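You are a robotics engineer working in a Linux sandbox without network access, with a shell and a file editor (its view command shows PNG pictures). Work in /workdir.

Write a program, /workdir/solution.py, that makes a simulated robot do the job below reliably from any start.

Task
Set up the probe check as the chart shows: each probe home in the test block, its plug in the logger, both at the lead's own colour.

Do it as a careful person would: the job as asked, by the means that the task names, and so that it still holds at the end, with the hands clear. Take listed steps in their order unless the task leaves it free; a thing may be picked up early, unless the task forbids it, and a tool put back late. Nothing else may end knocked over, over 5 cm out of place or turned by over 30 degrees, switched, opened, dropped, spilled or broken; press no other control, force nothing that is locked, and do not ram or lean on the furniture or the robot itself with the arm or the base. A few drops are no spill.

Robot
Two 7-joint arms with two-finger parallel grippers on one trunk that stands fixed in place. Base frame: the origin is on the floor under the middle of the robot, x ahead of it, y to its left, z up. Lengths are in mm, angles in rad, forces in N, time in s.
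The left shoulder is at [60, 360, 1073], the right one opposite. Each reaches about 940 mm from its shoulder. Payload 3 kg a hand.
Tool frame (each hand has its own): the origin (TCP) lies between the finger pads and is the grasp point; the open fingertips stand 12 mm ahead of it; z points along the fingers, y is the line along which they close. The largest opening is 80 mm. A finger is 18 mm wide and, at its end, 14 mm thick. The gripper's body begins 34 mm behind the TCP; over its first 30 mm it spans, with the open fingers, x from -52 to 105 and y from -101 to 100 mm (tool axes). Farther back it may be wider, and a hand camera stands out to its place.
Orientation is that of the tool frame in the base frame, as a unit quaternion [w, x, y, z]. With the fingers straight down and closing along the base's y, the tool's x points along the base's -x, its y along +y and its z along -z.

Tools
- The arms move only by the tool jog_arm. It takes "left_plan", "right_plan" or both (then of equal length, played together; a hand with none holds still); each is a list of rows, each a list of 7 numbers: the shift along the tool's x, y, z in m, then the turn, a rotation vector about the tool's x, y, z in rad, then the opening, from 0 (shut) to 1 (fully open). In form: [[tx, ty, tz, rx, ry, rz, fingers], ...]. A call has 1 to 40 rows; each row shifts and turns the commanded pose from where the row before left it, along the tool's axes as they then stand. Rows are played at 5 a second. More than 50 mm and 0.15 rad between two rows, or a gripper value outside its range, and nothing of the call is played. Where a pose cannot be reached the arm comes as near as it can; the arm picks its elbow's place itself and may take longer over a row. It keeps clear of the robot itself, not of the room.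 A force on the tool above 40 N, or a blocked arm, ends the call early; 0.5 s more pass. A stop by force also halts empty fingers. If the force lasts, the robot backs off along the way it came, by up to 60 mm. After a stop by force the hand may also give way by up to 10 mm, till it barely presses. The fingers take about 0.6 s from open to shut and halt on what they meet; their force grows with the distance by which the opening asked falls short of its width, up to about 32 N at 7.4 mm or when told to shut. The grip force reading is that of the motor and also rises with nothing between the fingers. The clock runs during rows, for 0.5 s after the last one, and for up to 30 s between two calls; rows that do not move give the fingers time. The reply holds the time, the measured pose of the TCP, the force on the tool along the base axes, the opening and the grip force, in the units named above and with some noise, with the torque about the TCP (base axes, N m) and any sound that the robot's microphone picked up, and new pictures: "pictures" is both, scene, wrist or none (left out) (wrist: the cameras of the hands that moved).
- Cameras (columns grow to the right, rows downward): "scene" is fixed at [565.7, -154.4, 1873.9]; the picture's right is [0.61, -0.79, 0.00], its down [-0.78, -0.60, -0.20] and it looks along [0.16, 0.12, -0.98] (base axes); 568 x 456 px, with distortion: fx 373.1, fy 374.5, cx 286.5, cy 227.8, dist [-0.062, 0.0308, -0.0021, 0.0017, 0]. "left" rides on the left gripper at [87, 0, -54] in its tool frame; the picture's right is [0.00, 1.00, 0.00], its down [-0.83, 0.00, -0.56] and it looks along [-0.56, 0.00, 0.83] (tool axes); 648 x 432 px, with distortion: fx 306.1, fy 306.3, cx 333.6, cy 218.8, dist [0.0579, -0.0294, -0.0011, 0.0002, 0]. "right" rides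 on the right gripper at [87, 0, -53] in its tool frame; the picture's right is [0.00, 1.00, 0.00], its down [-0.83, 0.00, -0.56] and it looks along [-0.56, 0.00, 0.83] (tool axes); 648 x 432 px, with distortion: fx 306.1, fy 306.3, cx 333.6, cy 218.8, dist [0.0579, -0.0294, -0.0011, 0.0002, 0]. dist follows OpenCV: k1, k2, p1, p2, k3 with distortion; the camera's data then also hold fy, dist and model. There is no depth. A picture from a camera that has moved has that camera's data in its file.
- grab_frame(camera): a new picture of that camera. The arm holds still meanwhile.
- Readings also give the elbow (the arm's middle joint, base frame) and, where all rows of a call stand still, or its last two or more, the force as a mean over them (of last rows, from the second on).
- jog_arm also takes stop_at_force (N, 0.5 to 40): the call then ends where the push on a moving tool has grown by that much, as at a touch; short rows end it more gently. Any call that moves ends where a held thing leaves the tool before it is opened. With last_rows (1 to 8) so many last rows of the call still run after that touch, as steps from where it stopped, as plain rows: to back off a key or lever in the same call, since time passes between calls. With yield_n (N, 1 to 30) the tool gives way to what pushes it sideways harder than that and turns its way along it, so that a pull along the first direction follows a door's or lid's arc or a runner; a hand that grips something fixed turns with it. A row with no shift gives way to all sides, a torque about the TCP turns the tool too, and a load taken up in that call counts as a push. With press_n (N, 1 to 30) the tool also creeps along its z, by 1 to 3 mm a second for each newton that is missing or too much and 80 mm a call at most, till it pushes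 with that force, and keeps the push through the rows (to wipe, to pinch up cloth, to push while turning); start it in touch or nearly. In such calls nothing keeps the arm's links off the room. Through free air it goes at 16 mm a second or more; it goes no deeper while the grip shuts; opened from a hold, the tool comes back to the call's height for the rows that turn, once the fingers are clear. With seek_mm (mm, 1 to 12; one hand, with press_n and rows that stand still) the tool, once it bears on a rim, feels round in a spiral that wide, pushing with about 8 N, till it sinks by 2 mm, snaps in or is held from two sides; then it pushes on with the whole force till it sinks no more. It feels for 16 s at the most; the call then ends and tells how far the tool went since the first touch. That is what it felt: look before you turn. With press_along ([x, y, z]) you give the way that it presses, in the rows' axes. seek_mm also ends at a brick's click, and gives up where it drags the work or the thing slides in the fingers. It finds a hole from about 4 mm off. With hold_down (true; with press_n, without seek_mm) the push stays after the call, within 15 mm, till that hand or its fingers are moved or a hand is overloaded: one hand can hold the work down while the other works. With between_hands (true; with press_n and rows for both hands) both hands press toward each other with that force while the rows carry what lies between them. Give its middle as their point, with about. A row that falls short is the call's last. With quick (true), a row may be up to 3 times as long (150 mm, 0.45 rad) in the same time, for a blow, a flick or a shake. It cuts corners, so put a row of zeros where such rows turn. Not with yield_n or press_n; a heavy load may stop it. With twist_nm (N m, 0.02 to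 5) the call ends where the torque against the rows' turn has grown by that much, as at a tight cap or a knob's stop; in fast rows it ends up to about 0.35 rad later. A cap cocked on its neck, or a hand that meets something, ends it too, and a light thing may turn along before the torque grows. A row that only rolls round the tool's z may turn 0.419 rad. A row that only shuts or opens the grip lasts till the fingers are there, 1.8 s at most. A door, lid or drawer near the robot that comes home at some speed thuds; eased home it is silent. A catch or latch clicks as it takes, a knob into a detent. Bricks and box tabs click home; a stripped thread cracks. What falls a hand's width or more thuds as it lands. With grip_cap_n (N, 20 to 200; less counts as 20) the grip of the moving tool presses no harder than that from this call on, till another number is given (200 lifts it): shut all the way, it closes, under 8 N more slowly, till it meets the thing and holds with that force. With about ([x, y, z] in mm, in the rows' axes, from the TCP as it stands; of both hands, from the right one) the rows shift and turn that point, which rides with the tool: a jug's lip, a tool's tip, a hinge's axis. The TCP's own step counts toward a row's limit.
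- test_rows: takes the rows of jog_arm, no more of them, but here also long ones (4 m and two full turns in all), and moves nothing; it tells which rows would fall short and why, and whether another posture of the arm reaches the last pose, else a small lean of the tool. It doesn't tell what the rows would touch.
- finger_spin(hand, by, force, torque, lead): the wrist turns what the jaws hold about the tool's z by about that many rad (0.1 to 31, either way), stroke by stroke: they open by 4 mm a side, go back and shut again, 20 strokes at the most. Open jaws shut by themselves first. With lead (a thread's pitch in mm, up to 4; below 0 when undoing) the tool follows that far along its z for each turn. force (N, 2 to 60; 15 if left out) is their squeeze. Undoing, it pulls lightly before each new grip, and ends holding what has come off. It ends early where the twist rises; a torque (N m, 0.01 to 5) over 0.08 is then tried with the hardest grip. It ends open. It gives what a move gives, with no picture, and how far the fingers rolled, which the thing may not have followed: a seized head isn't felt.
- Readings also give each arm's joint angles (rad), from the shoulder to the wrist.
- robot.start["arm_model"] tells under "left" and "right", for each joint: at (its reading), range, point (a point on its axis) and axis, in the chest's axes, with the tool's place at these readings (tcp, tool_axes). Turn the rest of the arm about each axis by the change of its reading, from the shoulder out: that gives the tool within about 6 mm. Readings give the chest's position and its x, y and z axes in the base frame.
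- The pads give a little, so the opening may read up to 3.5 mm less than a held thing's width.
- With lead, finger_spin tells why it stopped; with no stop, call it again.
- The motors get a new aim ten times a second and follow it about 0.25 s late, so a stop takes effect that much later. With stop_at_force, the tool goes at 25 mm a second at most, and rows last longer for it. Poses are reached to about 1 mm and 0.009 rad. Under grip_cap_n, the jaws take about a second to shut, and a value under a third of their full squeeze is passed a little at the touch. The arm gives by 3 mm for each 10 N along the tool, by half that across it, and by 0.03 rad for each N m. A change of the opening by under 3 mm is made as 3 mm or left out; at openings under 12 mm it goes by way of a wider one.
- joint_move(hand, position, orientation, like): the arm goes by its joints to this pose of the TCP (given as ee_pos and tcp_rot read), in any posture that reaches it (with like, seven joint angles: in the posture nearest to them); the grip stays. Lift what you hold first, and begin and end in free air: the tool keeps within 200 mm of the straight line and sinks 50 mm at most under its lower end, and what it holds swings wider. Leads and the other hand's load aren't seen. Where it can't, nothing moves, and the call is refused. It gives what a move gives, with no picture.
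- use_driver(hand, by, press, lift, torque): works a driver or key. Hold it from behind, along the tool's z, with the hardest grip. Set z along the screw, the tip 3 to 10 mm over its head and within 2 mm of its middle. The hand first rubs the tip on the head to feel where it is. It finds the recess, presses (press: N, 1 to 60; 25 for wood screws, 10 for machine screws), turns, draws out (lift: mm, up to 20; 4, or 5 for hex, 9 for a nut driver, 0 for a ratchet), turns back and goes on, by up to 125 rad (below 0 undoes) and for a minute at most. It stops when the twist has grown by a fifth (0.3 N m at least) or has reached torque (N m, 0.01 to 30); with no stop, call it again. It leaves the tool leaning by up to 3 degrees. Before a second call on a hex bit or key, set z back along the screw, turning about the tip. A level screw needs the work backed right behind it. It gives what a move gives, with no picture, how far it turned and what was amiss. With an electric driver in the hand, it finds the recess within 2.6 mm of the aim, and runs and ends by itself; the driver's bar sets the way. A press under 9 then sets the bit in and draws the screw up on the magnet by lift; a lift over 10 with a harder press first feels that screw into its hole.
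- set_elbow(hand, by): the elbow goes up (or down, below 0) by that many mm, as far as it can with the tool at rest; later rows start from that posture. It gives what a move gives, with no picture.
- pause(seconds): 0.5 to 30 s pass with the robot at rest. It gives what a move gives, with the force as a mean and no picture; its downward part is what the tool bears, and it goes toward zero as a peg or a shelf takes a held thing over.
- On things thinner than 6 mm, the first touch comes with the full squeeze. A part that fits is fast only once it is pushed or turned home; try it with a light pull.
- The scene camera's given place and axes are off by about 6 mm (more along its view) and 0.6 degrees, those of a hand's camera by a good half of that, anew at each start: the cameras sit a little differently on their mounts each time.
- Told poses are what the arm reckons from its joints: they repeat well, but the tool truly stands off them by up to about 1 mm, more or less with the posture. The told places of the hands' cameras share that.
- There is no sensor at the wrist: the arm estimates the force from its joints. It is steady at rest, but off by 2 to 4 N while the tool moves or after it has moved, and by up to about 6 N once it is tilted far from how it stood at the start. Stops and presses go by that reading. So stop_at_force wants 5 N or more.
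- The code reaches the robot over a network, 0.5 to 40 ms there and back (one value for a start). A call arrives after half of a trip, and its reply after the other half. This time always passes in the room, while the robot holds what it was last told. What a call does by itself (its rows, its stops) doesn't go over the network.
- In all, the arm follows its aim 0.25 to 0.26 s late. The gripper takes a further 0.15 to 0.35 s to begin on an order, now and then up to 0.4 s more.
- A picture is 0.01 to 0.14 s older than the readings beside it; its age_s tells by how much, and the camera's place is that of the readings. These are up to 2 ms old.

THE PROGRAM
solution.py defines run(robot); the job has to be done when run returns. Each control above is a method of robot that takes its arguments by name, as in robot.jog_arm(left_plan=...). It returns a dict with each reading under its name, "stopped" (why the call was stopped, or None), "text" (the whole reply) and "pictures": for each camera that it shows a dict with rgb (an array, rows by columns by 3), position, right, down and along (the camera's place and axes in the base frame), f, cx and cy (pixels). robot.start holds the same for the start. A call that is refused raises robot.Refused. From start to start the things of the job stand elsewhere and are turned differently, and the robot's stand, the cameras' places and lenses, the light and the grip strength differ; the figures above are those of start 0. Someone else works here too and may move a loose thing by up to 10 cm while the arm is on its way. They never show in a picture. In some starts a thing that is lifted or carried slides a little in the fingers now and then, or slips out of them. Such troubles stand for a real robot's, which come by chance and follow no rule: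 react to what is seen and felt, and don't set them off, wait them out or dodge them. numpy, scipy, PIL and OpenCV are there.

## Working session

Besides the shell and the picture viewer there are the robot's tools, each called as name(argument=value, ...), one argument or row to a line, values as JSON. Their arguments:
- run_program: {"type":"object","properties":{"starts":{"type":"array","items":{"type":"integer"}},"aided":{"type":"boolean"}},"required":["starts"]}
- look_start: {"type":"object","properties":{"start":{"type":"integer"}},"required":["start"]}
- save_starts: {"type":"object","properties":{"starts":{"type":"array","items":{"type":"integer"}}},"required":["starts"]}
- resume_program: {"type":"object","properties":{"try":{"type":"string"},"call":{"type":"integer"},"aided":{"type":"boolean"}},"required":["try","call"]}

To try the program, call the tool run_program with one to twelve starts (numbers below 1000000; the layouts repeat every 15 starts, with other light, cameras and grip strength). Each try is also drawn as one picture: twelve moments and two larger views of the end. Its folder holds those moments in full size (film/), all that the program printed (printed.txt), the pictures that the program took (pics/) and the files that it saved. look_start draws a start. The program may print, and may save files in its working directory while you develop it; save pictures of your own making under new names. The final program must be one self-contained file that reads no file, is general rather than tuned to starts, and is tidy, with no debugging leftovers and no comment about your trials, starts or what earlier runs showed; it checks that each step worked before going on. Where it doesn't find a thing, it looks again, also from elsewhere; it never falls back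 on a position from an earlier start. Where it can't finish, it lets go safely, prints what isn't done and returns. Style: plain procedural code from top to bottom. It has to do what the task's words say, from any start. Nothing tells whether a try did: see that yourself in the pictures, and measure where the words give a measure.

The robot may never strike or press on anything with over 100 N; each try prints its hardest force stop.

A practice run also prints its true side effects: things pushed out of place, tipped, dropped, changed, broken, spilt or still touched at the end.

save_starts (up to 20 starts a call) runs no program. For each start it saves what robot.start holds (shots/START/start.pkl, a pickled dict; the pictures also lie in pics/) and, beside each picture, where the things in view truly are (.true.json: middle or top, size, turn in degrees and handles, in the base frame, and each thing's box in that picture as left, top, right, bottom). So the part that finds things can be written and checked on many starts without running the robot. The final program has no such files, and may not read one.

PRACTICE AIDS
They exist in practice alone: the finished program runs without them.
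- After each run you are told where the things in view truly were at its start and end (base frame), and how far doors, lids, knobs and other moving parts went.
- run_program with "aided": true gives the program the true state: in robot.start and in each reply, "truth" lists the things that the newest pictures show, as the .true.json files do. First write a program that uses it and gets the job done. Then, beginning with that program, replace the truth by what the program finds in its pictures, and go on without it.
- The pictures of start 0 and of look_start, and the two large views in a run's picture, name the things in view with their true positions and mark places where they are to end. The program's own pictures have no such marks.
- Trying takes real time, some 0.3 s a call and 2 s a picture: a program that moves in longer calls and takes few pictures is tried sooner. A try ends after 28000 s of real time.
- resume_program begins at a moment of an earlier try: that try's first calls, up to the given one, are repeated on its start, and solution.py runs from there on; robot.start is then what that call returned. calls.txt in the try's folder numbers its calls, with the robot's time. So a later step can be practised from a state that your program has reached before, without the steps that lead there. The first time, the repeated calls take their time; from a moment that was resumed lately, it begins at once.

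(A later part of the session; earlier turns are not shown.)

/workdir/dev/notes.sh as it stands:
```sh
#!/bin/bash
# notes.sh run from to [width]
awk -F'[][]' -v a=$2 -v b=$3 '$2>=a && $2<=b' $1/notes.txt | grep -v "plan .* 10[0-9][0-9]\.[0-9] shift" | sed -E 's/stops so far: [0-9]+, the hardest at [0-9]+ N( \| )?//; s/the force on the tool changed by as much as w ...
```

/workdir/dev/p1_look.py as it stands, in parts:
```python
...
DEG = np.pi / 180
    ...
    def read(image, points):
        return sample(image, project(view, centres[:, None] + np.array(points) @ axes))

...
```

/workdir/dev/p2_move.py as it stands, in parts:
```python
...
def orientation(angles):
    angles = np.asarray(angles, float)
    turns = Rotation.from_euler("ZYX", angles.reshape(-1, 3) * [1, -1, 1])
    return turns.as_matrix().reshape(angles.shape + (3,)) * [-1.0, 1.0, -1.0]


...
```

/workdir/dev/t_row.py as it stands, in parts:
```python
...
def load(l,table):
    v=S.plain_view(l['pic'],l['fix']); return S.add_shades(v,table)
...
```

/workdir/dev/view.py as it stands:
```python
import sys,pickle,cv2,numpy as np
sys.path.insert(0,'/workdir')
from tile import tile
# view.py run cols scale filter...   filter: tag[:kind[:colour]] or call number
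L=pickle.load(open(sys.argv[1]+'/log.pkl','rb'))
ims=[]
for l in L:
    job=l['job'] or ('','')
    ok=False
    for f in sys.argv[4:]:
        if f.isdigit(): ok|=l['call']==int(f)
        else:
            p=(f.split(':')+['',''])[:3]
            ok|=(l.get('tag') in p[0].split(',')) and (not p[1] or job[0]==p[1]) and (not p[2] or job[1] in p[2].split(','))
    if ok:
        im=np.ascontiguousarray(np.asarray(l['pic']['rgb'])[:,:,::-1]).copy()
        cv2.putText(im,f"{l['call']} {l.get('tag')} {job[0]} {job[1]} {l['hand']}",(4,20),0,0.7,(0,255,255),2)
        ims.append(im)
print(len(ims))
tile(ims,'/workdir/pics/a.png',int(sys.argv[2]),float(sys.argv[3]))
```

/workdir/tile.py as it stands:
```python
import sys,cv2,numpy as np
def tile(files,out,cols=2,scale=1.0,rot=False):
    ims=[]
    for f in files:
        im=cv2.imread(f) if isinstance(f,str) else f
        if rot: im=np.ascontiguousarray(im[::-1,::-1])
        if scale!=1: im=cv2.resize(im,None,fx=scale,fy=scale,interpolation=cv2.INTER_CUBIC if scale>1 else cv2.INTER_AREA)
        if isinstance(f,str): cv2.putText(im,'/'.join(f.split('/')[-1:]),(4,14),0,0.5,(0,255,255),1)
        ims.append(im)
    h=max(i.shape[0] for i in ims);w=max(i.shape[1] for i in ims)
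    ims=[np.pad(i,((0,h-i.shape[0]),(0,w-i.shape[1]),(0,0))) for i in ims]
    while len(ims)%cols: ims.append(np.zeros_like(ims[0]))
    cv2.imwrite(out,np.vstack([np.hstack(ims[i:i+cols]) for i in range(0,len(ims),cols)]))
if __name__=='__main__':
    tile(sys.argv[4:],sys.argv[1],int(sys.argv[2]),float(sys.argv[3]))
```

run_program(
  starts=[41,46,47,53,57,59,48,51],
  aided=true,
)

```text
start 41: the program ran to its end; ended at 1520 s after 633 calls; force stops 1, the hardest at 40 N; side effects: none; picture: runs/019_start41/film.png
truly, at the start (base frame, mm): red lead middle [746.0, 342.0, 743.0]; red probe middle [722.0, 211.0, 747.0], turned -2.0 degrees; red plug middle [761.0, 230.0, 746.0], turned -3.0 degrees; blue lead middle [837.0, -395.0, 743.0]; blue probe middle [813.0, -264.0, 747.0], turned -177.0 degrees; blue plug middle [852.0, -283.0, 746.0], turned 3.0 degrees; green lead middle [590.0, 240.0, 743.0]; green probe middle [568.0, 109.0, 747.0], turned 177.0 degrees; green plug middle [612.0, 127.0, 746.0], turned -3.0 degrees; yellow lead middle [612.0, -243.0, 743.0]; yellow probe middle [606.0, -108.0, 747.0], turned 162.0 degrees; yellow plug middle [636.0, -140.0, 746.0], turned -18.0 degrees; white lead middle [821.0, 379.0, 743.0]; white probe middle [796.0, 248.0, 747.0], turned 178.0 degrees; white plug middle [839.0, 267.0, 746.0], turned -2.0 degrees; brown lead middle [756.0, -369.0, 743.0]
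truly, at the end (base frame, mm): red lead middle [666.0, 250.0, 816.0]; red probe middle [682.0, 174.0, 762.0], turned 76.0 degrees; red plug middle [755.0, 167.0, 820.0], turned -100.0 degrees; blue lead middle [667.0, 213.0, 777.0]; blue probe middle [674.0, 143.0, 762.0], turned 75.0 degrees; blue plug middle [751.0, 135.0, 820.0], turned 82.0 degrees; green lead middle [609.0, 126.0, 763.0]; green probe middle [666.0, 112.0, 762.0], turned 75.0 degrees; green plug middle [746.0, 104.0, 820.0], turned -100.0 degrees; yellow lead middle [633.0, 144.0, 771.0]; yellow probe middle [657.0, 82.0, 762.0], turned 75.0 degrees; yellow plug middle [741.0, 72.0, 820.0], turned -99.0 degrees; white lead middle [597.0, 19.0, 776.0]; white probe middle [648.0, 51.0, 762.0], turned 75.0 degrees; white plug middle [736.0, 40.0, 820.0], turned 79.0 degrees; brown lead middle [588.0, -8.0, 772.0]
All probes and plugs are home.

start 46: the program ran to its end; ended at 1426 s after 604 calls; force stops 0; side effects: none; picture: runs/019_start46/film.png
truly, at the start (base frame, mm): red lead middle [738.0, 347.0, 743.0]; red probe middle [732.0, 214.0, 747.0], turned 5.0 degrees; red plug middle [768.0, 238.0, 746.0], turned 5.0 degrees; blue lead middle [797.0, -369.0, 743.0]; blue probe middle [830.0, -240.0, 747.0], turned 158.0 degrees; blue plug middle [858.0, -273.0, 746.0], turned -22.0 degrees; green lead middle [562.0, 364.0, 743.0]; green probe middle [567.0, 230.0, 747.0], turned -169.0 degrees; green plug middle [604.0, 259.0, 746.0], turned 11.0 degrees; yellow lead middle [664.0, -366.0, 743.0]; yellow probe middle [640.0, -235.0, 747.0], turned -176.0 degrees; yellow plug middle [679.0, -253.0, 746.0], turned 4.0 degrees; white lead middle [895.0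, 375.0, 743.0]; white probe middle [846.0, 252.0, 747.0], turned 165.0 degrees; white plug middle [893.0, 261.0, 746.0], turned -15.0 degrees; brown lead middle [723.0, -389.0, 743.0]
truly, at the end (base frame, mm): red lead middle [623.0, 159.0, 770.0]; red probe middle [665.0, 112.0, 762.0], turned 91.0 degrees; red plug middle [744.0, 102.0, 820.0], turned 91.0 degrees; blue lead middle [629.0, 133.0, 771.0]; blue probe middle [665.0, 80.0, 762.0], turned 90.0 degrees; blue plug middle [743.0, 70.0, 820.0], turned 90.0 degrees; green lead middle [612.0, 87.0, 775.0]; green probe middle [665.0, 48.0, 762.0], turned -91.0 degrees; green plug middle [743.0, 38.0, 820.0], turned 89.0 degrees; yellow lead middle [617.0, 60.0, 774.0]; yellow probe middle [664.0, 16.0, 762.0], turned 90.0 degrees; yellow plug middle [742.0, 6.0, 820.0], turned 89.0 degrees; white lead middle [610.0, -57.0, 771.0]; white probe middle [664.0, -16.0, 762.0], turned 89.0 degrees; white plug middle [741.0, -26.0, 820.0], turned 88.0 degrees; brown lead middle [610.0, -97.0, 771.0]
All probes and plugs are home.

start 47: the program ran to its end; ended at 1531 s after 643 calls; force stops 0; side effects: none; picture: runs/019_start47/film.png
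truly, at the start (base frame, mm): red lead middle [763.0, 364.0, 743.0]; red probe middle [730.0, 234.0, 747.0], turned -6.0 degrees; red plug middle [770.0, 251.0, 746.0], turned -6.0 degrees; blue lead middle [832.0, -366.0, 743.0]; blue probe middle [826.0, -233.0, 747.0], turned 174.0 degrees; blue plug middle [862.0, -257.0, 746.0], turned -6.0 degrees; green lead middle [534.0, 311.0, 743.0]; green probe middle [550.0, 178.0, 747.0], turned -164.0 degrees; green plug middle [583.0, 209.0, 746.0], turned -164.0 degrees; yellow lead middle [630.0, -251.0, 743.0]; yellow probe middle [601.0, -121.0, 747.0], turned -176.0 degrees; yellow plug middle [641.0, -138.0, 746.0], turned 4.0 degrees; white lead middle [877.0, 364.0, 743.0]; white probe middle [862.0, 231.0, 747.0], turned -177.0 degrees; white plug middle [903.0, 254.0, 746.0], turned 3.0 degrees; brown lead middle [750.0, -361.0, 743.0]
truly, at the end (base frame, mm): red lead middle [607.0, 147.0, 767.0]; red probe middle [661.0, 106.0, 762.0], turned 92.0 degrees; red plug middle [742.0, 120.0, 820.0], turned 96.0 degrees; blue lead middle [615.0, 126.0, 771.0]; blue probe middle [663.0, 74.0, 762.0], turned 91.0 degrees; blue plug middle [744.0, 88.0, 820.0], turned -89.0 degrees; green lead middle [608.0, 78.0, 768.0]; green probe middle [663.0, 42.0, 762.0], turned 91.0 degrees; green plug middle [745.0, 56.0, 820.0], turned 94.0 degrees; yellow lead middle [613.0, 61.0, 775.0]; yellow probe middle [664.0, 10.0, 762.0], turned 91.0 degrees; yellow plug middle [747.0, 24.0, 820.0], turned 89.0 degrees; white lead middle [632.0, -73.0, 774.0]; white probe middle [665.0, -22.0, 762.0], turned 91.0 degrees; white plug middle [748.0, -8.0, 820.0], turned 91.0 degrees; brown lead middle [627.0, -96.0,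 771.0]
All probes and plugs are home.

start 53: the program ran to its end; ended at 1467 s after 614 calls; force stops 1, the hardest at 40 N; side effects: none; picture: runs/019_start53/film.png
truly, at the start (base frame, mm): red lead middle [744.0, 351.0, 743.0]; red probe middle [719.0, 220.0, 747.0], turned -3.0 degrees; red plug middle [758.0, 239.0, 746.0], turned -3.0 degrees; blue lead middle [844.0, -341.0, 743.0]; blue probe middle [843.0, -208.0, 747.0], turned 172.0 degrees; blue plug middle [878.0, -233.0, 746.0], turned -8.0 degrees; green lead middle [616.0, 230.0, 743.0]; green probe middle [573.0, 120.0, 747.0], turned 148.0 degrees; green plug middle [619.0, 114.0, 746.0], turned -32.0 degrees; yellow lead middle [642.0, -316.0, 743.0]; yellow probe middle [640.0, -183.0, 747.0], turned 173.0 degrees; yellow plug middle [675.0, -208.0, 746.0], turned -7.0 degrees; white lead middle [819.0, 362.0, 743.0]; white probe middle [855.0, 233.0, 747.0], turned -155.0 degrees; white plug middle [885.0, 270.0, 746.0], turned 25.0 degrees; brown lead middle [712.0, -388.0, 743.0]
truly, at the end (base frame, mm): red lead middle [621.0, 145.0, 763.0]; red probe middle [675.0, 94.0, 762.0], turned 92.0 degrees; red plug middle [755.0, 125.0, 820.0], turned 98.0 degrees; blue lead middle [616.0, 108.0, 769.0]; blue probe middle [675.0, 62.0, 762.0], turned 91.0 degrees; blue plug middle [756.0, 92.0, 820.0], turned -92.0 degrees; green lead middle [612.0, 62.0, 771.0]; green probe middle [677.0, 30.0, 762.0], turned -90.0 degrees; green plug middle [756.0, 60.0, 820.0], turned 86.0 degrees; yellow lead middle [622.0, 57.0, 773.0]; yellow probe middle [677.0, -2.0, 762.0], turned 91.0 degrees; yellow plug middle [756.0, 29.0, 820.0], turned 92.0 degrees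; white lead middle [643.0, -75.0, 776.0]; white probe middle [677.0, -34.0, 762.0], turned 91.0 degrees; white plug middle [757.0, -4.0, 820.0], turned -87.0 degrees; brown lead middle [638.0, -100.0, 772.0]
All probes and plugs are home.

start 57: the program ran to its end; ended at 1598 s after 674 calls; force stops 4, the hardest at 40 N; side effects: none; picture: runs/019_start57/film.png
truly, at the start (base frame, mm): red lead middle [706.0, 295.0, 743.0]; red probe middle [729.0, 163.0, 747.0], turned 16.0 degrees; red plug middle [759.0, 195.0, 746.0], turned 18.0 degrees; blue lead middle [829.0, -405.0, 743.0]; blue probe middle [888.0, -286.0, 747.0], turned 147.0 degrees; blue plug middle [908.0, -324.0, 746.0], turned -35.0 degrees; green lead middle [552.0, 360.0, 743.0]; green probe middle [585.0, 231.0, 747.0], turned -157.0 degrees; green plug middle [615.0, 266.0, 746.0], turned 23.0 degrees; yellow lead middle [640.0, -409.0, 743.0]; yellow probe middle [653.0, -276.0, 747.0], turned 166.0 degrees; yellow plug middle [686.0, -305.0, 746.0], turned -14.0 degrees; white lead middle [832.0, 328.0, 743.0]; white probe middle [844.0, 195.0, 747.0], turned -166.0 degrees; white plug middle [880.0, 225.0, 746.0], turned 14.0 degrees; brown lead middle [750.0, -460.0, 743.0]
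truly, at the end (base frame, mm): red lead middle [621.0, 104.0, 767.0]; red probe middle [666.0, 66.0, 762.0], turned 94.0 degrees; red plug middle [754.0, 61.0, 820.0], turned 93.0 degrees; blue lead middle [632.0, 85.0, 768.0]; blue probe middle [667.0, 34.0, 762.0], turned 90.0 degrees; blue plug middle [754.0, 29.0, 820.0], turned -92.0 degrees; green lead middle [617.0, 32.0, 770.0]; green probe middle [667.0, 2.0, 762.0], turned 89.0 degrees; green plug middle [754.0, -3.0, 820.0], turned -91.0 degrees; yellow lead middle [622.0, 16.0, 777.0]; yellow probe middle [667.0, -30.0, 762.0], turned 90.0 degrees; yellow plug middle [753.0, -35.0, 820.0], turned 94.0 degrees; white lead middle [628.0, -117.0, 775.0]; white probe middle [666.0, -62.0, 762.0], turned 89.0 degrees; white plug middle [753.0, -67.0, 820.0], turned 84.0 degrees; brown lead middle [632.0, -146.0, 767.0]
All probes and plugs are home.

start 59: the program ran to its end; ended at 1406 s after 593 calls; force stops 1, the hardest at 40 N; side effects: none; picture: runs/019_start59/film.png
truly, at the start (base frame, mm): red lead middle [745.0, 395.0, 743.0]; red probe middle [718.0, 265.0, 747.0], turned -3.0 degrees; red plug middle [758.0, 283.0, 746.0], turned -4.0 degrees; blue lead middle [880.0, -293.0, 743.0]; blue probe middle [865.0, -161.0, 747.0], turned 178.0 degrees; blue plug middle [903.0, -183.0, 746.0], turned -2.0 degrees; green lead middle [576.0, 434.0, 743.0]; green probe middle [542.0, 305.0, 747.0], turned 174.0 degrees; green plug middle [586.0, 321.0, 746.0], turned -6.0 degrees; yellow lead middle [636.0, -355.0, 743.0]; yellow probe middle [649.0, -221.0, 747.0], turned 167.0 degrees; yellow plug middle [680.0, -251.0, 746.0], turned -16.0 degrees; white lead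 middle [858.0, 401.0, 743.0]; white probe middle [840.0, 268.0, 747.0], turned -179.0 degrees; white plug middle [882.0, 290.0, 746.0], turned 1.0 degrees; brown lead middle [735.0, -323.0, 743.0]
truly, at the end (base frame, mm): red lead middle [622.0, 201.0, 767.0]; red probe middle [675.0, 152.0, 762.0], turned 91.0 degrees; red plug middle [752.0, 165.0, 820.0], turned -93.0 degrees; blue lead middle [632.0, 167.0, 768.0]; blue probe middle [674.0, 120.0, 762.0], turned -84.0 degrees; blue plug middle [751.0, 133.0, 820.0], turned -89.0 degrees; green lead middle [619.0, 136.0, 771.0]; green probe middle [675.0, 88.0, 762.0], turned -91.0 degrees; green plug middle [751.0, 101.0, 820.0], turned -100.0 degrees; yellow lead middle [620.0, 109.0, 777.0]; yellow probe middle [674.0, 56.0, 762.0], turned 90.0 degrees; yellow plug middle [750.0, 69.0, 820.0], turned 90.0 degrees; white lead middle [634.0, -24.0, 774.0]; white probe middle [674.0, 24.0, 762.0], turned 90.0 degrees; white plug middle [749.0, 37.0, 820.0], turned -87.0 degrees; brown lead middle [629.0, -48.0, 771.0]
All probes and plugs are home.

start 48: the program crashed; ended at 2302 s after 833 calls; force stops 0; side effects: none; picture: runs/019_start48/film.png
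truly, at the start (base frame, mm): red lead middle [753.0, 487.0, 743.0]; red probe middle [720.0, 357.0, 747.0], turned -6.0 degrees; red plug middle [761.0, 373.0, 746.0], turned -6.0 degrees; blue lead middle [902.0, -289.0, 743.0]; blue probe middle [840.0, -171.0, 747.0], turned -160.0 degrees; blue plug middle [883.0, -178.0, 746.0], turned 19.0 degrees; green lead middle [564.0, 408.0, 743.0]; green probe middle [560.0, 275.0, 747.0], turned -172.0 degrees; green plug middle [599.0, 300.0, 746.0], turned 7.0 degrees; yellow lead middle [608.0, -260.0, 743.0]; yellow probe middle [650.0, -133.0, 747.0], turned 154.0 degrees; yellow plug middle [676.0, -168.0, 746.0], turned -26.0 degrees; white lead middle [872.0, 484.0, 743.0]; white probe middle [813.0, 365.0, 747.0], turned 160.0 degrees; white plug middle [860.0, 369.0, 746.0], turned -20.0 degrees; brown lead middle [760.0, -302.0, 743.0]
truly, at the end (base frame, mm): red lead middle [617.0, 191.0, 767.0]; red probe middle [607.0, 103.0, 762.0], turned 121.0 degrees; red plug middle [760.0, 219.0, 820.0], turned 91.0 degrees; blue lead middle [647.0, 141.0, 780.0]; blue probe middle [623.0, 75.0, 762.0], turned -59.0 degrees; blue plug middle [758.0, 187.0, 820.0], turned 88.0 degrees; green lead middle [618.0, 127.0, 768.0]; green probe middle [639.0, 48.0, 762.0], turned -57.0 degrees; green plug middle [757.0, 155.0, 820.0], turned -93.0 degrees; yellow lead middle [627.0, 110.0, 772.0]; yellow probe middle [655.0, 20.0, 762.0], turned -59.0 degrees; yellow plug middle [755.0, 123.0, 820.0], turned -92.0 degrees; white lead middle [684.0, -19.0, 789.0]; white probe middle [671.0, -8.0, 762.0], turned 120.0 degrees; white plug middle [754.0, 91.0, 820.0], turned 87.0 degrees; brown lead middle [689.0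, -57.0, 793.0]
cap

start 51: the program ran to its end; ended at 656 s after 250 calls; force stops 6, the hardest at 58 N; side effects: pc block tipped; pc block was pushed out of place; picture: runs/019_start51/film.png
truly, at the start (base frame, mm): red lead middle [738.0, 326.0, 743.0]; red probe middle [722.0, 194.0, 747.0], turned 0.0 degrees; red plug middle [760.0, 215.0, 746.0], turned -180.0 degrees; blue lead middle [809.0, -398.0, 743.0]; blue probe middle [818.0, -265.0, 747.0], turned 169.0 degrees; blue plug middle [853.0, -294.0, 746.0], turned 167.0 degrees; green lead middle [593.0, 251.0, 743.0]; green probe middle [564.0, 121.0, 747.0], turned 177.0 degrees; green plug middle [607.0, 139.0, 746.0], turned -3.0 degrees; yellow lead middle [652.0, -420.0, 743.0]; yellow probe middle [650.0, -287.0, 747.0], turned 173.0 degrees; yellow plug middle [686.0, -312.0, 746.0], turned -7.0 degrees; white lead middle [800.0, 344.0, 743.0]; white probe middle [807.0, 210.0, 747.0], turned -166.0 degrees; white plug middle [843.0, 240.0, 746.0], turned 14.0 degrees; brown lead middle [761.0, -402.0, 743.0]
truly, at the end (base frame, mm): red lead middle [738.0, 326.0, 743.0]; red probe middle [722.0, 194.0, 747.0], turned 0.0 degrees; red plug middle [760.0, 215.0, 746.0], turned -180.0 degrees; blue lead middle [809.0, -398.0, 743.0]; blue probe middle [818.0, -265.0, 747.0], turned 169.0 degrees; blue plug middle [853.0, -294.0, 746.0], turned 167.0 degrees; green lead middle [526.0, 36.0, 784.0]; green probe middle [596.0, -20.0, 806.0], turned -42.0 degrees; green plug middle [566.0, 174.0, 747.0], turned 137.0 degrees; yellow lead middle [544.0, 19.0, 787.0]; yellow probe middle [597.0, -51.0, 833.0], turned 97.0 degrees; yellow plug middle [630.0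, 137.0, 747.0], turned 139.0 degrees; white lead middle [800.0, 344.0, 743.0]; white probe middle [807.0, 210.0, 747.0], turned -166.0 degrees; white plug middle [843.0, 240.0, 746.0], turned 14.0 degrees; brown lead middle [761.0, -402.0, 743.0]
The sockets of the test block and the logger could not be found.
Not home: red probe, red plug, blue probe, blue plug, green probe, green plug, yellow probe, yellow plug, white probe, white plug, brown probe, brown plug, purple probe, purple plug, orange probe, orange plug
```

```bash
cd /workdir; cat > dev/s.sh <<'E'
#!/bin/bash
python dev/sum.py "$@" | grep -Ev "^[0-9]+@[0-9]+ (probe [a-z]+: h spot\S+( R\?)*( e[4-7] ! left 1[2-4].0 o2[4-8].[05]( R\?)*)? st( R\?)* e[4-7] SNAP(39|4[0-2]) o-?[01].[05]|plug [a-z]+: h st( R\?)* e[4-7] SNAP1[3-6] o-?[01].[05]|survey :|check :( o-?[012].[05]){16})$" | cut -c1-${W:-400}
E
chmod +x dev/s.sh; dev/s.sh runs/019*
```

```text
## runs/019_start41
55@147 probe green: h ! refused False 12.6 h ! refused False 12.6 h F4081 spot[578,332],4.4 h spot[580,226],2.6 st e6 SNAP41 o-1.0
553@1319 plug green: h spot[694,260],1.3 h st e5 SNAP15 o-0.5
590@1411 plug yellow: h spot[678,254],4.0 h st e5 SNAP15 o0.0
## runs/019_start46
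## runs/019_start47
111@272 probe green: h ! refused False 12.4 h ! refused False 12.6 h spot[588,394],2.6 h spot[574,304],3.4 st e6 SNAP41 o-1.0
444@1060 plug blue: h spot[708,284],0.6 h st e5 SNAP15 o-0.5
## runs/019_start48
222@529 probe brown: h spot[692,-178],1.0 st H? e5 SNAP41 o-0.5
425@1014 plug brown: reach432 h spot[688,-110],14.4 THUD457 h h h spot[568,-118],14.0 h ! refused False 17.8 h spot[770,-180],7.0 h st H? e5 SNAP15 o0.5
558@1416 plug yellow: h spot[594,-60],17.4 h ! refused False 1.6 h spot[668,268],15.5 DROP586 h ! refused False 2.4 h spot[614,240],18.7 h st e5 SNAP15 o0.5
636@1638 plug purple: h spot[758,-154],2.8 h st H? e5 SNAP15 o-0.5
698@1790 plug green: h h st e5 SNAP16 o-0.5
726@1863 check : R? o35.0? R? o1.5? R? o26.0? ! not home probe red o21.5? R? o-2.0? R? o0.5? ! not home probe blue o35.0? R? o35.0? R? o35.0? ! not home probe green o17.0? R? o21.5? R? o5.5? ! not home probe yellow o-0.5 o-1.0 o-1.0 o-0.5 R? o35.0? R? o32.0? R? o35.0? ! not home probe white o33.5? R? o31.5? o18.0? ! not home probe brown o19.5? o24.0? o6.0? ! not home probe purple o20.0? o-1.5 o-0.
746@1925 probe green: o-0.5
749@1939 probe purple: o-0.5
752@1951 probe yellow: o-1.0
755@1964 probe red: o0.0
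757@1973 probe brown: o0.0
760@1984 probe white: h reach776 h reach793 h reach810 h reach827 h
## runs/019_start51
147@352 probe yellow: h spot[658,176],1.5 e6 ! left 14.0 o26.5 o26.5 o26.5 st F40194 R? DROP199 h H? R? R? F40212
227@570 survey : ! moved probe [114. -39. 0. -0.]
233@600 check : reach235 R? o0.5? F40236 R? o2.5? F40238 R? o3.0? ! not home probe green R? o-0.5? F40243 R? o-2.0? R? o34.0? ! not home probe purple o29.0? R? o34.5? F40247 R? o33.0? ! not home probe orange
## runs/019_start53
57@153 probe yellow: h spot[576,256],3.2 e6 ! left 14.0 o25.0 st e6 F40101 SNAP43 o-0.5
279@659 probe blue: h spot[678,198],3.8 e7 ! left 13.0 o25.0 st e6 SNAP38 o0.5
333@787 probe white: h spot[664,-212],4.0 e5 ! left 14.0 o26.0 o25.5 st e7 SNAP40 o-0.5
583@1390 plug green: h st e5 SNAP14 o-2.0
## runs/019_start57
108@257 probe green: h ! refused False 12.2 reach124 h F40133 spot[688,440],2.4 reach142 h spot[676,430],2.3 h spot[650,204],1.9 st e5 SNAP41 o-1.0
429@1019 plug blue: h spot[738,224],0.9 h st e6 SNAP16 o-0.5
545@1289 plug yellow: h spot[724,172],4.5 F40552 F40553 THUD554 h spot[724,172],4.5 F40563 h st e5 SNAP13 o1.0
## runs/019_start59
19@62 probe orange: h spot[582,-298],2.0 st F4033 e6 SNAP41 o0.0
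271@634 probe white: h spot[672,-160],3.7 e6 ! left 14.0 o26.0 st e7 SNAP43 o-1.0
325@751 probe blue: h spot[652,224],6.4 h st e6 SNAP39 o1.0
```

View /workdir/runs/019_start51/film.png

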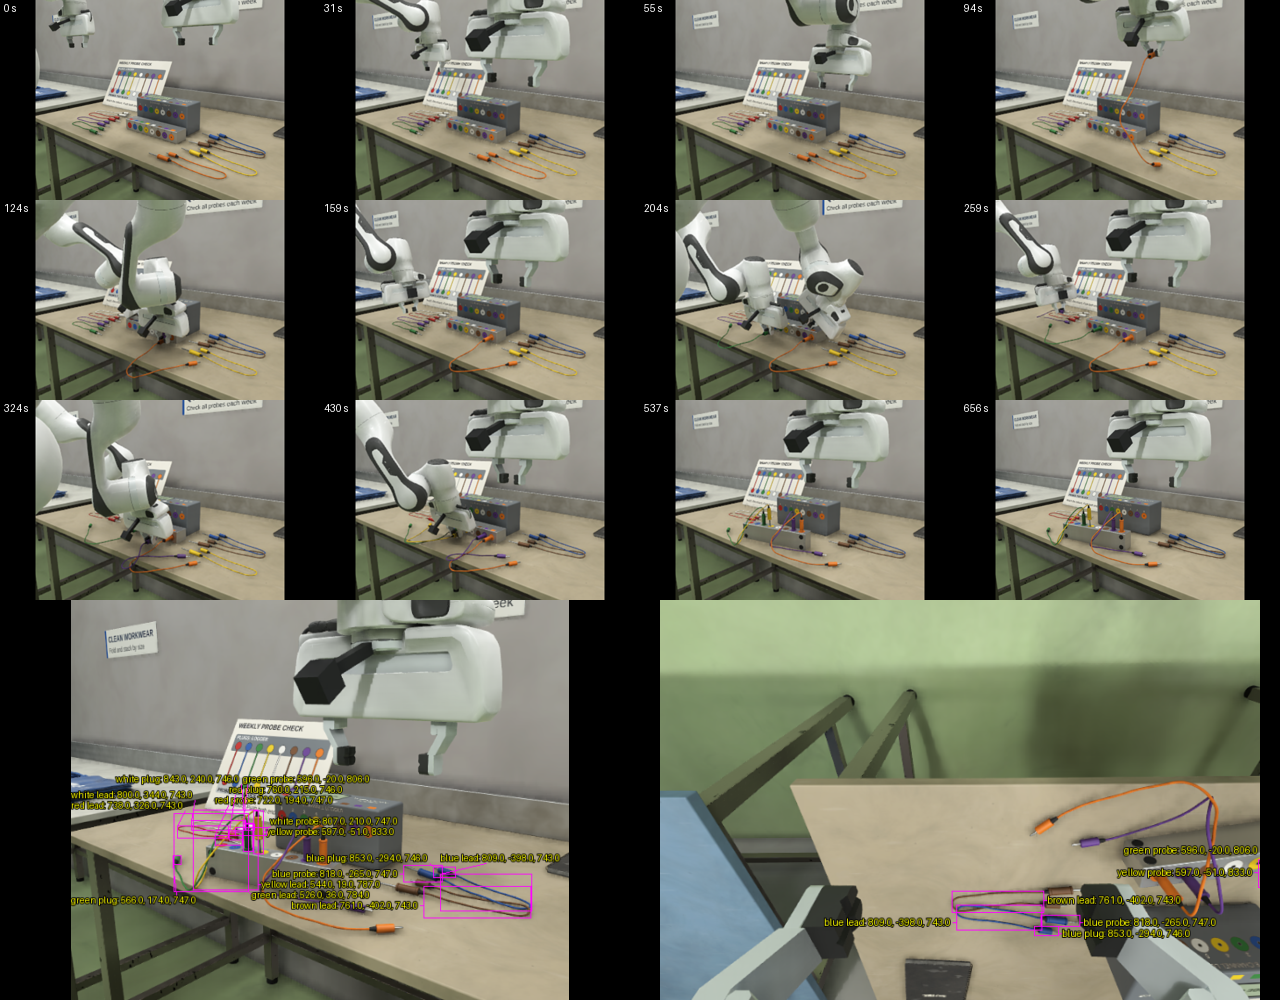

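```bash
cd /workdir && dev/notes.sh runs/019_start51 168 202 230; python dev/view.py runs/019_start51 3 0.9 socket,retaken,near,entered:probe:yellow
```

```text
[168] r 415.6 [640.5 -47.4 769.] [-0.7 10.2 -0.1] err F [-0.2, -1.1, 0.2] o 22.4 
[169] r 416.9 [631.4 -46.3 818.6] [-0.7 10.3 -0.1] err [-0.2 0.9 0.4] F [-0.7, -0.9, 0.6] o 22.4 
[170] r 420.6 [390.3 -449.4 1030.9] [0. -0. 0.3] err [0.3 0.6 0.9] F [-0.1, 1.2, 0.6] o 22.4 
[171] r 421.9 [390.5 -449.6 1030.6] [-0.1 -0.1 0.1] err F [-0.7, 0.2, 1.3] o 22.4 
[171] ! posture -0.527 -0.15
[172] l 426.5 [645.9 -47.8 825.7] [-0.3 11.8 -0.1] err [-2.4 -1.2 0.4] F [-1.2, 0.3, -0.7] o 49.6 
[172] row (([0.12, -1. , 0.25, -0.]), 332)
[172] in socket yellow probe 26.5 [0. 3.41] [638.64 -47.41 759.85] 1.18
[173] l 428.2 [624.2 -47.3 788.3] [-0.6 15.3 -0.4] err [-0.1 0. 0.4] F [-1.7, 0.3, -2.0] o 21.4 
[174] l 429.9 [630.1 -47.8 766.5] [-0.3 15.6 0.2] err [-0.1 -0.4 -0.2] F [-1.7, -0.8, -2.3] o 21.4 
[175] l 431.6 [630.1 -47.4 766.2] [-0.3 15.7 0.2] err F [-2.4, 0.8, -1.8] o 12.2 
[176] l 432.7 [630.1 -47.5 766.2] [-0.2 15.7 0.3] err F [-2.3, 0.9, -1.8] o 12.2 
[176] row (([-0.18, -0.05, 0.05, 0.]), 144)
[176] hold [-7.22 -0.26 12.25] yaw -0.06 pitch 14.84 share 0.78
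[177] l 435.1 [630.2 -47.8 766.5] [-0.2 15.7 0.3] err F [-1.8, -0.5, -1.5] o 19.0 
[178] l 436.4 [616.5 -48.3 814.5] [-0.2 15.7 0.3] err [-0.1 -0.3 -0.1] F [-0.3, 0.9, -1.3] o 19.0 
[179] l 437.8 [648.5 -46.9 825.7] [-0.7 11.9 0.1] err [0.2 0.7 0.1] F [-1.4, 1.3, -0.6] o 50.0 
[179] row (([0.07, 0.09, -0.04, -0.]), 339)
[179] in socket yellow probe 26.5 [0. 3.41] [638.51 -47.43 759.85] 1.17
[180] l 439.5 [624.2 -47.8 787.5] [-0.1 15.1 -0.2] err [0. -0.5 -0.4] F [-0.2, 0.3, -1.3] o 21.1 
[181] l 441.2 [630.4 -47. 767.2] [-0.7 15.4 0.2] err [0.4 0.4 0.5] F [-1.0, -0.4, -0.9] o 21.1 
[182] l 442.9 [630.3 -47.1 766.9] [-0.6 15.4 0.1] err F [-1.4, -1.6, 0.0] o 12.2 
[183] l 444.1 [630.4 -47. 766.9] [-0.5 15.4 0.2] err F [-1.6, -1.3, -0.1] o 12.2 
[183] row (([0.09, -0.08, 0.29, 0.]), 148)
[183] hold [-7.06 -0.43 12.64] yaw 0.04 pitch 14.59 share 0.8
[184] l 446.8 [630.4 -46.9 766.9] [-0.5 15.4 0.2] err F [-0.8, -0.8, -0.1] o 19.0 
[185] l 448.1 [616.7 -47.2 814.7] [-0.5 15.4 0.2] err [-0.4 -0.3 -0.4] F [-0.6, 0.3, -2.1] o 19.0 
[186] l 449.4 [648.1 -47.2 826.7] [-0.2 12.1 -0.1] err [-0.3 0.4 0.9] F [-1.7, 0.0, -0.3] o 50.0 
[186] row (([-0.23, -0.01, -0.27, -0.]), 354)
[186] in socket yellow probe 26.5 [0. 3.41] [638.38 -47.5 759.87] 1.18
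[187] l 451.1 [624.5 -47.7 787.8] [-0.4 15.6 -0.2] err [0.5 -0.3 -0.1] F [-2.1, -0.3, -1.8] o 21.1 
[188] l 452.8 [629.8 -47.4 766.5] [-0.6 15.2 0.3] err [-0.1 0. -0.2] F [-0.3, 0.0, -1.1] o 21.1 
[189] l 454.6 [629.6 -47.3 766.2] [-0.5 15.2 0.3] err F [0.0, 0.2, -0.8] o 12.2 
[190] l 455.7 [629.6 -47.3 766.2] [-0.5 15.2 0.3] err F [-0.5, 0.7, -0.8] o 12.2 
[190] row (([-0.2 , 0.18, 0.11, 0.]), 139)
[190] hold [-7.35 -0.01 11.97] yaw 0.07 pitch 14.37 share 0.86
[190] steady [713.1 -187.63 805.39] 142 0 28 142.79123176182077
[191] r 460.2 [713.4 -192.1 816.4] [-0.3 0.1 42.7] err [0.3 1.5 1.] F [0.8, -1.1, 0.4] o 0.0 
[192] r 462.0 [712.6 -188.3 804.] [-0.3 0. 42.7] err [-0.5 -0.7 4.6] F [0.3, -0.4, 1.5] o 0.0 stopped in row 6 (right hand): TOUCH
[193] r 463.9 [712.5 -188.3 803.8] [-0.3 0.5 42.9] err F [-1.9, -0.6, 26.4] o 0.0 
[194] l 464.9 [627.3 -47.6 766.4] [-0. 15.5 0.1] err [30.1 -0.6 0.2] F [-0.7, -1.4, -1.6] o 12.2 stopped in row 3 (right hand): the force on the tool passed its limit at 40 N (the readings are from after the stop); the commanded p
[195] l 466.7 [606.5 -46.2 770.7] [0.3 14.8 -0.1] err [6.1 0.9 -2.4] F [11.5, -5.1, -8.3] o 12.9 
[195] row None
[195] hold [-8.64 0.3 13.19] yaw 2.58 pitch 16.07 share 0.86
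[195] offset [-7.36 4.66 -4.52] [3.11 -1.28]
[196] l 469.8 [596.5 -45.5 771.1] [0.3 14.7 -0.3] err [0.6 0.6 0.4] F [13.7, -3.5, -9.0] o 12.6 
[197] r 471.8 [712.6 -249.1 889.6] [-0.2 0.4 42.9] err [0.2 1.7 -1.3] F [0.8, 0.3, -0.3] H[9.1, 0.7, -8.3] o 0.0 
[198] r 474.7 [389.8 -450.2 1029.2] [-0.1 0.1 0.2] err [-0.2 -0.2 -0.8] F [0.5, -0.2, -0.1] H[8.8, 2.7, -9.3] o 0.0 
[199] l 476.9 [595.7 -50. 865.5] [-1. 12.1 -0.4] err [-2.7 -2.5 80.] F [-1.2, 0.3, -1.5] o 0.0 stopped in row 8 (left hand): the held thing left the tool; the commanded pose is now the measured one
[200] l 480.7 [596.8 -48.5 799.9] [-0.6 11.9 -0.2] err [-1.6 -1. 44.4] F [0.7, 0.3, -0.4] o 0.0 stopped in row 16 (left hand): TOUCH
[201] l 482.0 [596.8 -48.5 799.9] [-0.6 11.9 -0.2] err F [0.1, 0.2, -0.5] o 23.1 
[202] l 483.3 [586.9 -49. 848.1] [-0.6 11.9 -0.2] err [0.4 -0.8 -0.7] F [-1.4, 0.2, -2.3] o 23.1 
10
```

View /workdir/pics/a.png

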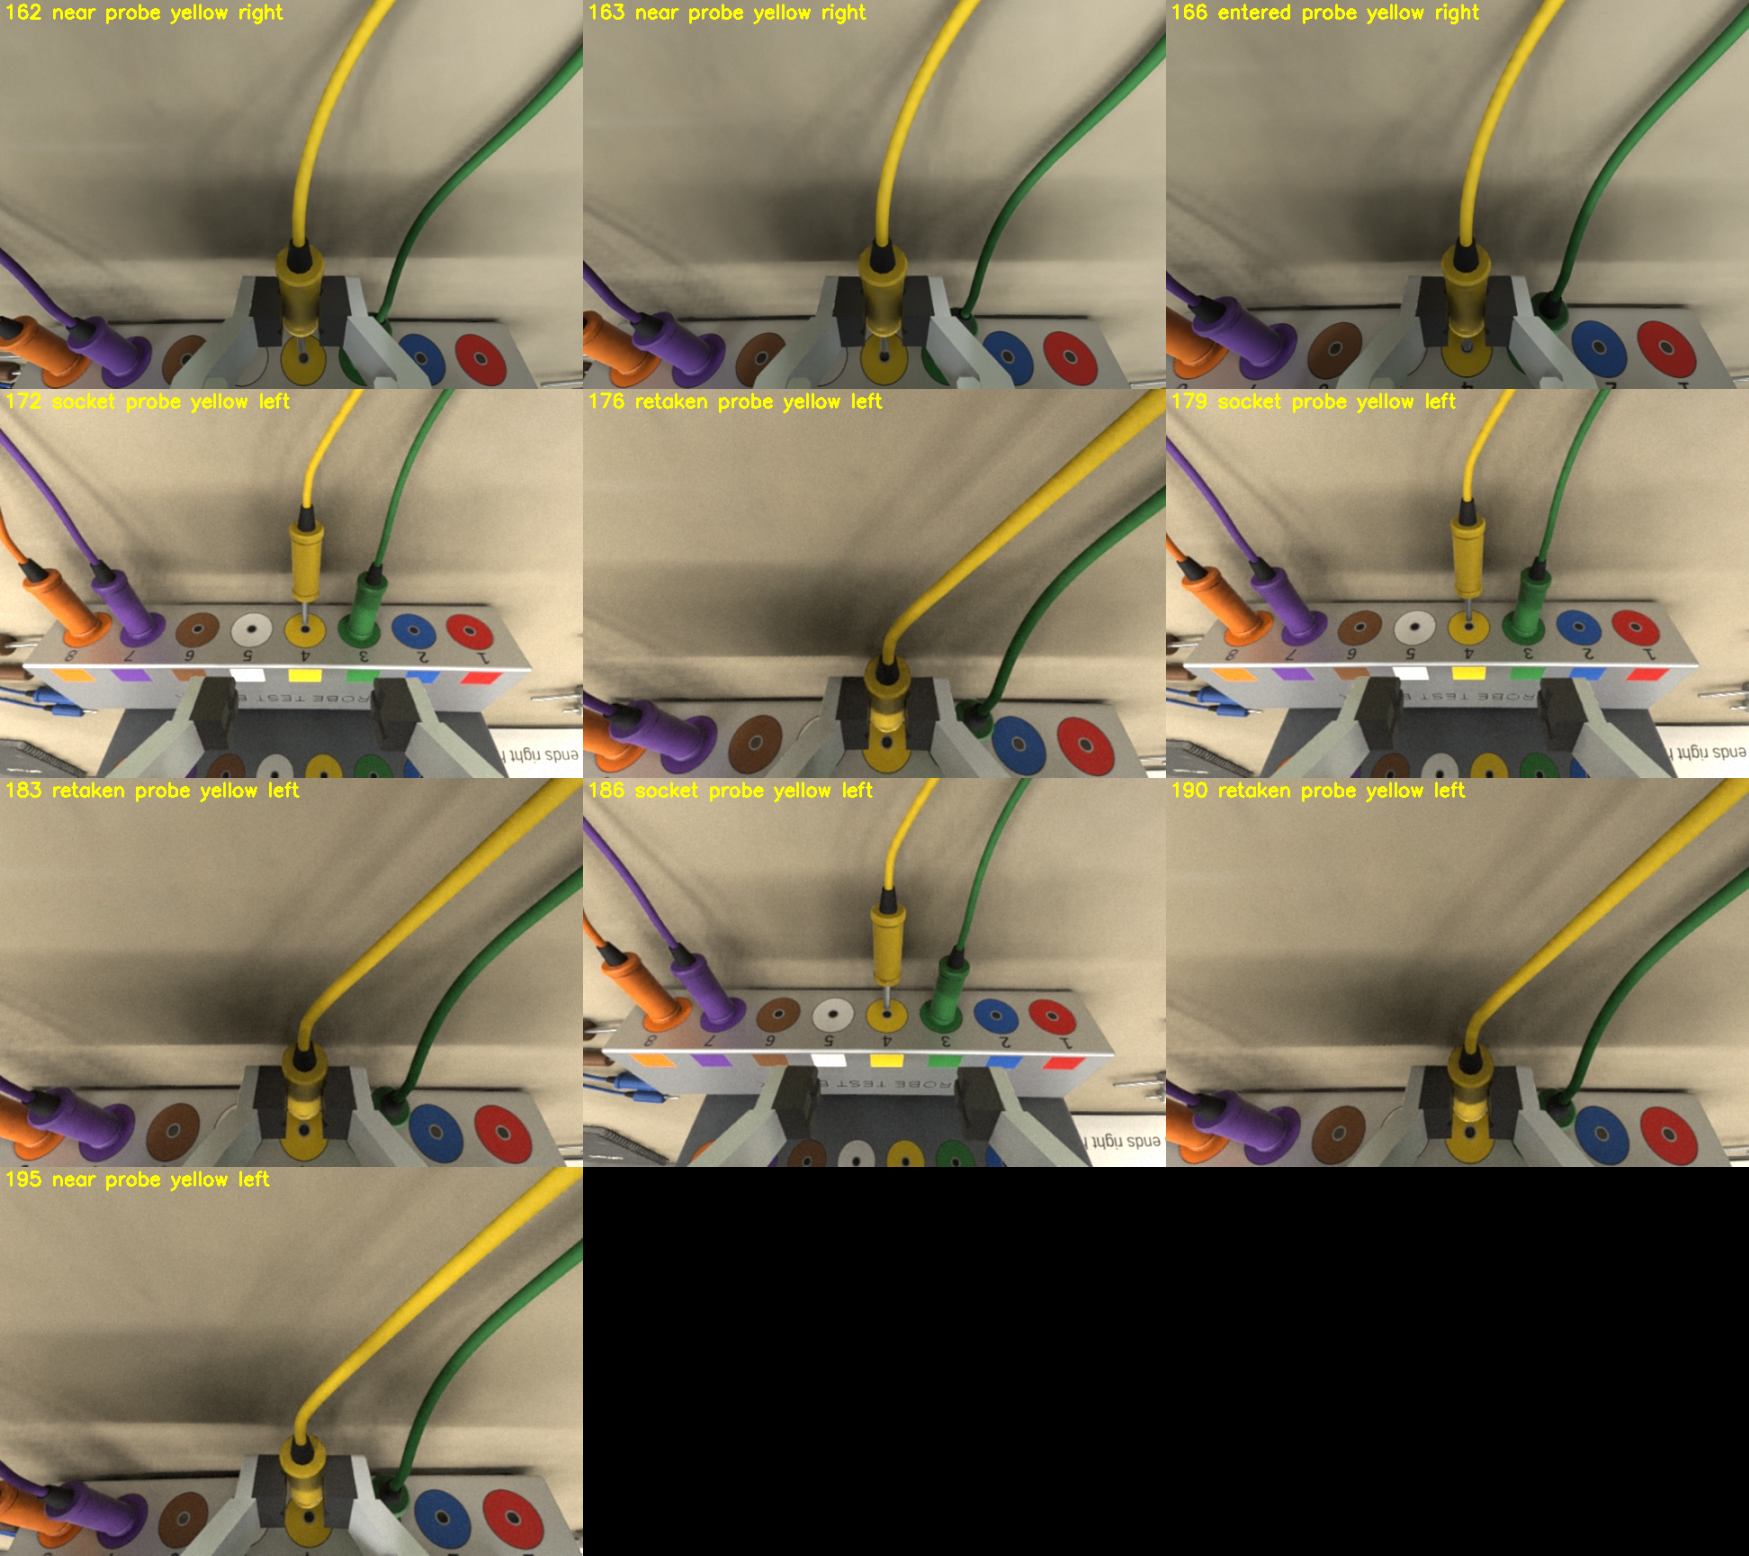

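```bash
cd /workdir && cat > dev/t_retake.py <<'E'
import pickle,glob,sys,numpy as np,re
np.set_printoptions(precision=1,suppress=True,linewidth=200)
src=''.join(open(f'dev/{n}.py').read() for n in('p1_look','p2_move','p3_pick','p4_seat'))
exec('\n'.join(l for l in src.split('\n') if not l.endswith('#DEBUG')))
for run in sorted(sum((glob.glob(a) for a in sys.argv[1:]),[])):
    L=pickle.load(open(run+'/log.pkl','rb'))
    N={}
    for l in open(run+'/notes.txt'):
        m=re.match(r'\[(\d+)\] hold \[(.*)\] yaw (\S+) pitch (\S+) share (\S+)',l)
        if m: N[int(m.group(1))]=(np.array(m.group(2).split(),float),float(m.group(4)),float(m.group(5)))
    for i,l in enumerate(L):
        if l.get('tag')=='retaken' and l['call'] in N:
            p,a=l['pose'];R=orientation(a);h,pitch,share=N[l['call']]
            t=[t for t in l['truth'] if t['name']==l['job'][1]+' probe']
            tr=''
            if t:
                c=np.array(t[0]['centre'],float); ax=np.array([-np.cos(pitch*DEG),0,np.sin(pitch*DEG)])
                tr=(c-p)@R-(h+14.4*ax)
            nxt=[N[k['call']] for k in L[i+1:i+3] if k['call'] in N and k.get('tag')=='near']
            print(run[5:],l['call'],l['job'][1],l['hand'],'hand z',p[2].round(1),'pitch',(a[1]/DEG).round(1),'hold',h,pitch,share,'true-est',tr,'next',[(n[0],n[1]) for n in nxt][:1])
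E
python dev/t_retake.py 'runs/019*' | sed 's/array//g'; grep calibrated runs/019_start51/notes.txt; python - <<'E'
import pickle
L=pickle.load(open('/workdir/runs/019_start51/log.pkl','rb'))
l=[l for l in L if l['call']==190][0]
print([t for t in l['truth'] if t['name']=='yellow probe'])
E
```

```text
019_start41 186 purple right hand z 767.0 pitch 15.4 hold [-6.6  0.2  9.3] 12.32 0.71 true-est  next [(([-6.5,  0.4,  9.4]), 12.96)]
019_start41 313 white right hand z 767.3 pitch 14.4 hold [-8.6 -0.1 10.2] 11.13 0.66 true-est [ 0.9 -0.1 -0.9] next [(([-8.6, -0.1, 10.5]), 11.91)]
019_start41 367 blue left hand z 766.3 pitch 15.3 hold [-6.8 -0.1  8.2] 12.43 0.89 true-est [-0.2  0.2 -0.1] next [(([-6.7, -0.3,  8.3]), 13.0)]
019_start46 121 yellow left hand z 766.7 pitch 14.9 hold [-5.8 -0.9  8. ] 12.42 0.88 true-est [-0.1  1.1  0.1] next [(([-6.6, -1.3,  8.5]), 12.56)]
019_start46 177 purple right hand z 766.1 pitch 15.3 hold [-6.8 -0.9  8. ] 12.19 0.8 true-est  next [(([-6.1, -0.8,  7. ]), 13.17)]
019_start46 303 blue left hand z 766.7 pitch 15.3 hold [-6.8 -1.   7.9] 13.26 0.82 true-est [1.  0.7 0.1] next [(([-6.5, -1.1,  7.6]), 14.04)]
019_start46 358 white right hand z 766.3 pitch 15.6 hold [-7.2 -0.9  6.4] 14.94 0.82 true-est [0.7 0.5 0.1] next [(([-7.1, -0.8,  6.5]), 14.92)]
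019_start47 48 yellow left hand z 766.4 pitch 15.2 hold [-7.  -0.2  9.1] 11.84 0.85 true-est [ 0.6 -0.8 -0.9] next [(([-6.9,  0. ,  8.5]), 13.02)]
019_start47 208 purple right hand z 767.8 pitch 14.3 hold [-6.5 -0.   9.4] 11.39 0.78 true-est  next [(([-6.4, -0.3,  9.7]), 12.34)]
019_start47 334 blue left hand z 767.7 pitch 14.5 hold [-6.3 -0.4  9.5] 11.63 0.88 true-est [ 0.9 -0.4 -0.5] next [(([-6.5,  0. ,  9.6]), 12.2)]
019_start47 388 white right hand z 766.2 pitch 15.2 hold [-7.  -0.3  8. ] 12.07 0.77 true-est [1.2 0.8 0.8] next [(([-6.9, -0.5,  8.5]), 12.61)]
019_start48 124 purple right hand z 767.0 pitch 14.6 hold [-8.1  0.5  9.7] 11.36 0.77 true-est  next [(([-8.1,  0.8, 10.1]), 11.94)]
019_start48 289 white right hand z 767.8 pitch 14.5 hold [-7.2  0.4  9.5] 11.72 0.66 true-est [-0.8 -1.1  0.3] next [(([-7.2,  0.6,  9.5]), 12.19)]
019_start48 343 blue left hand z 765.6 pitch 15.5 hold [-6.4 -0.   8. ] 12.08 0.8 true-est [0.7 0.1 0.3] next [(([-6.2,  0. ,  8.1]), 12.75)]
019_start51 121 purple right hand z 766.4 pitch 15.4 hold [-6.3  1.1  8.7] 12.27 0.82 true-est  next [(([-6.5,  0.8,  9.4]), 13.5)]
019_start51 176 yellow left hand z 766.2 pitch 15.7 hold [-7.2 -0.3 12.2] 14.84 0.78 true-est [0.9 0.8 0.4] next []
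019_start51 183 yellow left hand z 766.9 pitch 15.4 hold [-7.1 -0.4 12.6] 14.59 0.8 true-est [1.1 0.6 0.5] next []
019_start51 190 yellow left hand z 766.2 pitch 15.2 hold [-7.3 -0.  12. ] 14.37 0.86 true-est [0.4 0.4 0.7] next [(([-8.6,  0.3, 13.2]), 16.07)]
019_start53 84 yellow left hand z 766.5 pitch 15.1 hold [-7.2  0.   8.7] 12.24 0.85 true-est [ 0.9  0.3 -0.6] next [(([-7.3, -0.3,  8.6]), 12.91)]
019_start53 179 purple right hand z 767.6 pitch 14.4 hold [-7.7 -0.1  9.8] 11.53 0.82 true-est  next [(([-7.7, -0.2,  9.6]), 12.4)]
019_start53 308 blue left hand z 766.6 pitch 15.0 hold [-5.8 -0.3  7.5] 12.91 0.85 true-est [0.9 0.1 0.1] next [(([-6. , -0.2,  7.9]), 13.69)]
019_start53 362 white right hand z 768.1 pitch 14.2 hold [-7.6 -0.2 12.5] 13.56 0.66 true-est [ 1.9  0.7 -2.5] next []
019_start53 369 white right hand z 767.0 pitch 15.3 hold [-6.7 -0.1  9.2] 12.36 0.78 true-est [ 1.5  0.4 -0.8] next [(([-5.6, -0. ,  8.8]), 13.32)]
019_start57 83 purple right hand z 766.5 pitch 15.4 hold [-6.7  0.4  9. ] 12.07 0.83 true-est  next [(([-6.6,  0.6,  8.9]), 12.65)]
019_start57 218 yellow left hand z 766.0 pitch 15.1 hold [-6.9  0.8  8.3] 11.67 0.78 true-est [ 1.1 -0.6  0.3] next [(([-7.4,  0.3,  9.1]), 11.66)]
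019_start57 344 white right hand z 767.1 pitch 14.4 hold [-7.9  0.5  9.5] 11.21 0.78 true-est [ 0.5 -0.  -0.5] next [(([-7.9,  0.4,  9.5]), 11.44)]
019_start57 398 blue left hand z 766.4 pitch 15.4 hold [-6.3  0.7  8. ] 12.82 0.83 true-est [ 0.4 -0.5 -0.1] next [(([-6.2,  0.6,  7.2]), 14.13)]
019_start59 120 purple right hand z 767.2 pitch 14.0 hold [-7.8 -0.6 10.5] 10.73 0.8 true-est [ 0.2  0.1 -0.3] next [(([-8.1, -0.7, 10.5]), 10.78)]
019_start59 173 yellow left hand z 766.7 pitch 15.1 hold [-6.3  0.7  8.5] 11.86 0.88 true-est [ 0.7 -0.6  0.8] next [(([-6.2,  0.3,  8.4]), 11.93)]
019_start59 299 white right hand z 766.7 pitch 14.4 hold [-7.  -0.5  9.8] 11.19 0.78 true-est [-0.4  1.1 -1.2] next [(([-6.8, -0.3,  9.5]), 11.86)]
[8] calibrated left [ -1.29  -2.21   0.61   0.04   0.69   0.17 685.94 -63.58 762.72  -0.01 766.48 -51.52 820.62   0.01] 12 0.24
[17] calibrated right [  0.74   1.18  -1.56   0.22   0.03  -0.69 685.93 -62.44 761.89  -0.01 766.49 -50.47 819.9    0.01] 12 0.22
[{'name': 'yellow probe', 'centre': [654.0, -47.0, 756.0], 'size': [15.0, 15.0, 92.0], 'yaw': 90.0, 'tilt': 90, 'foot_top_z': [749.0, 764.0]}]
```

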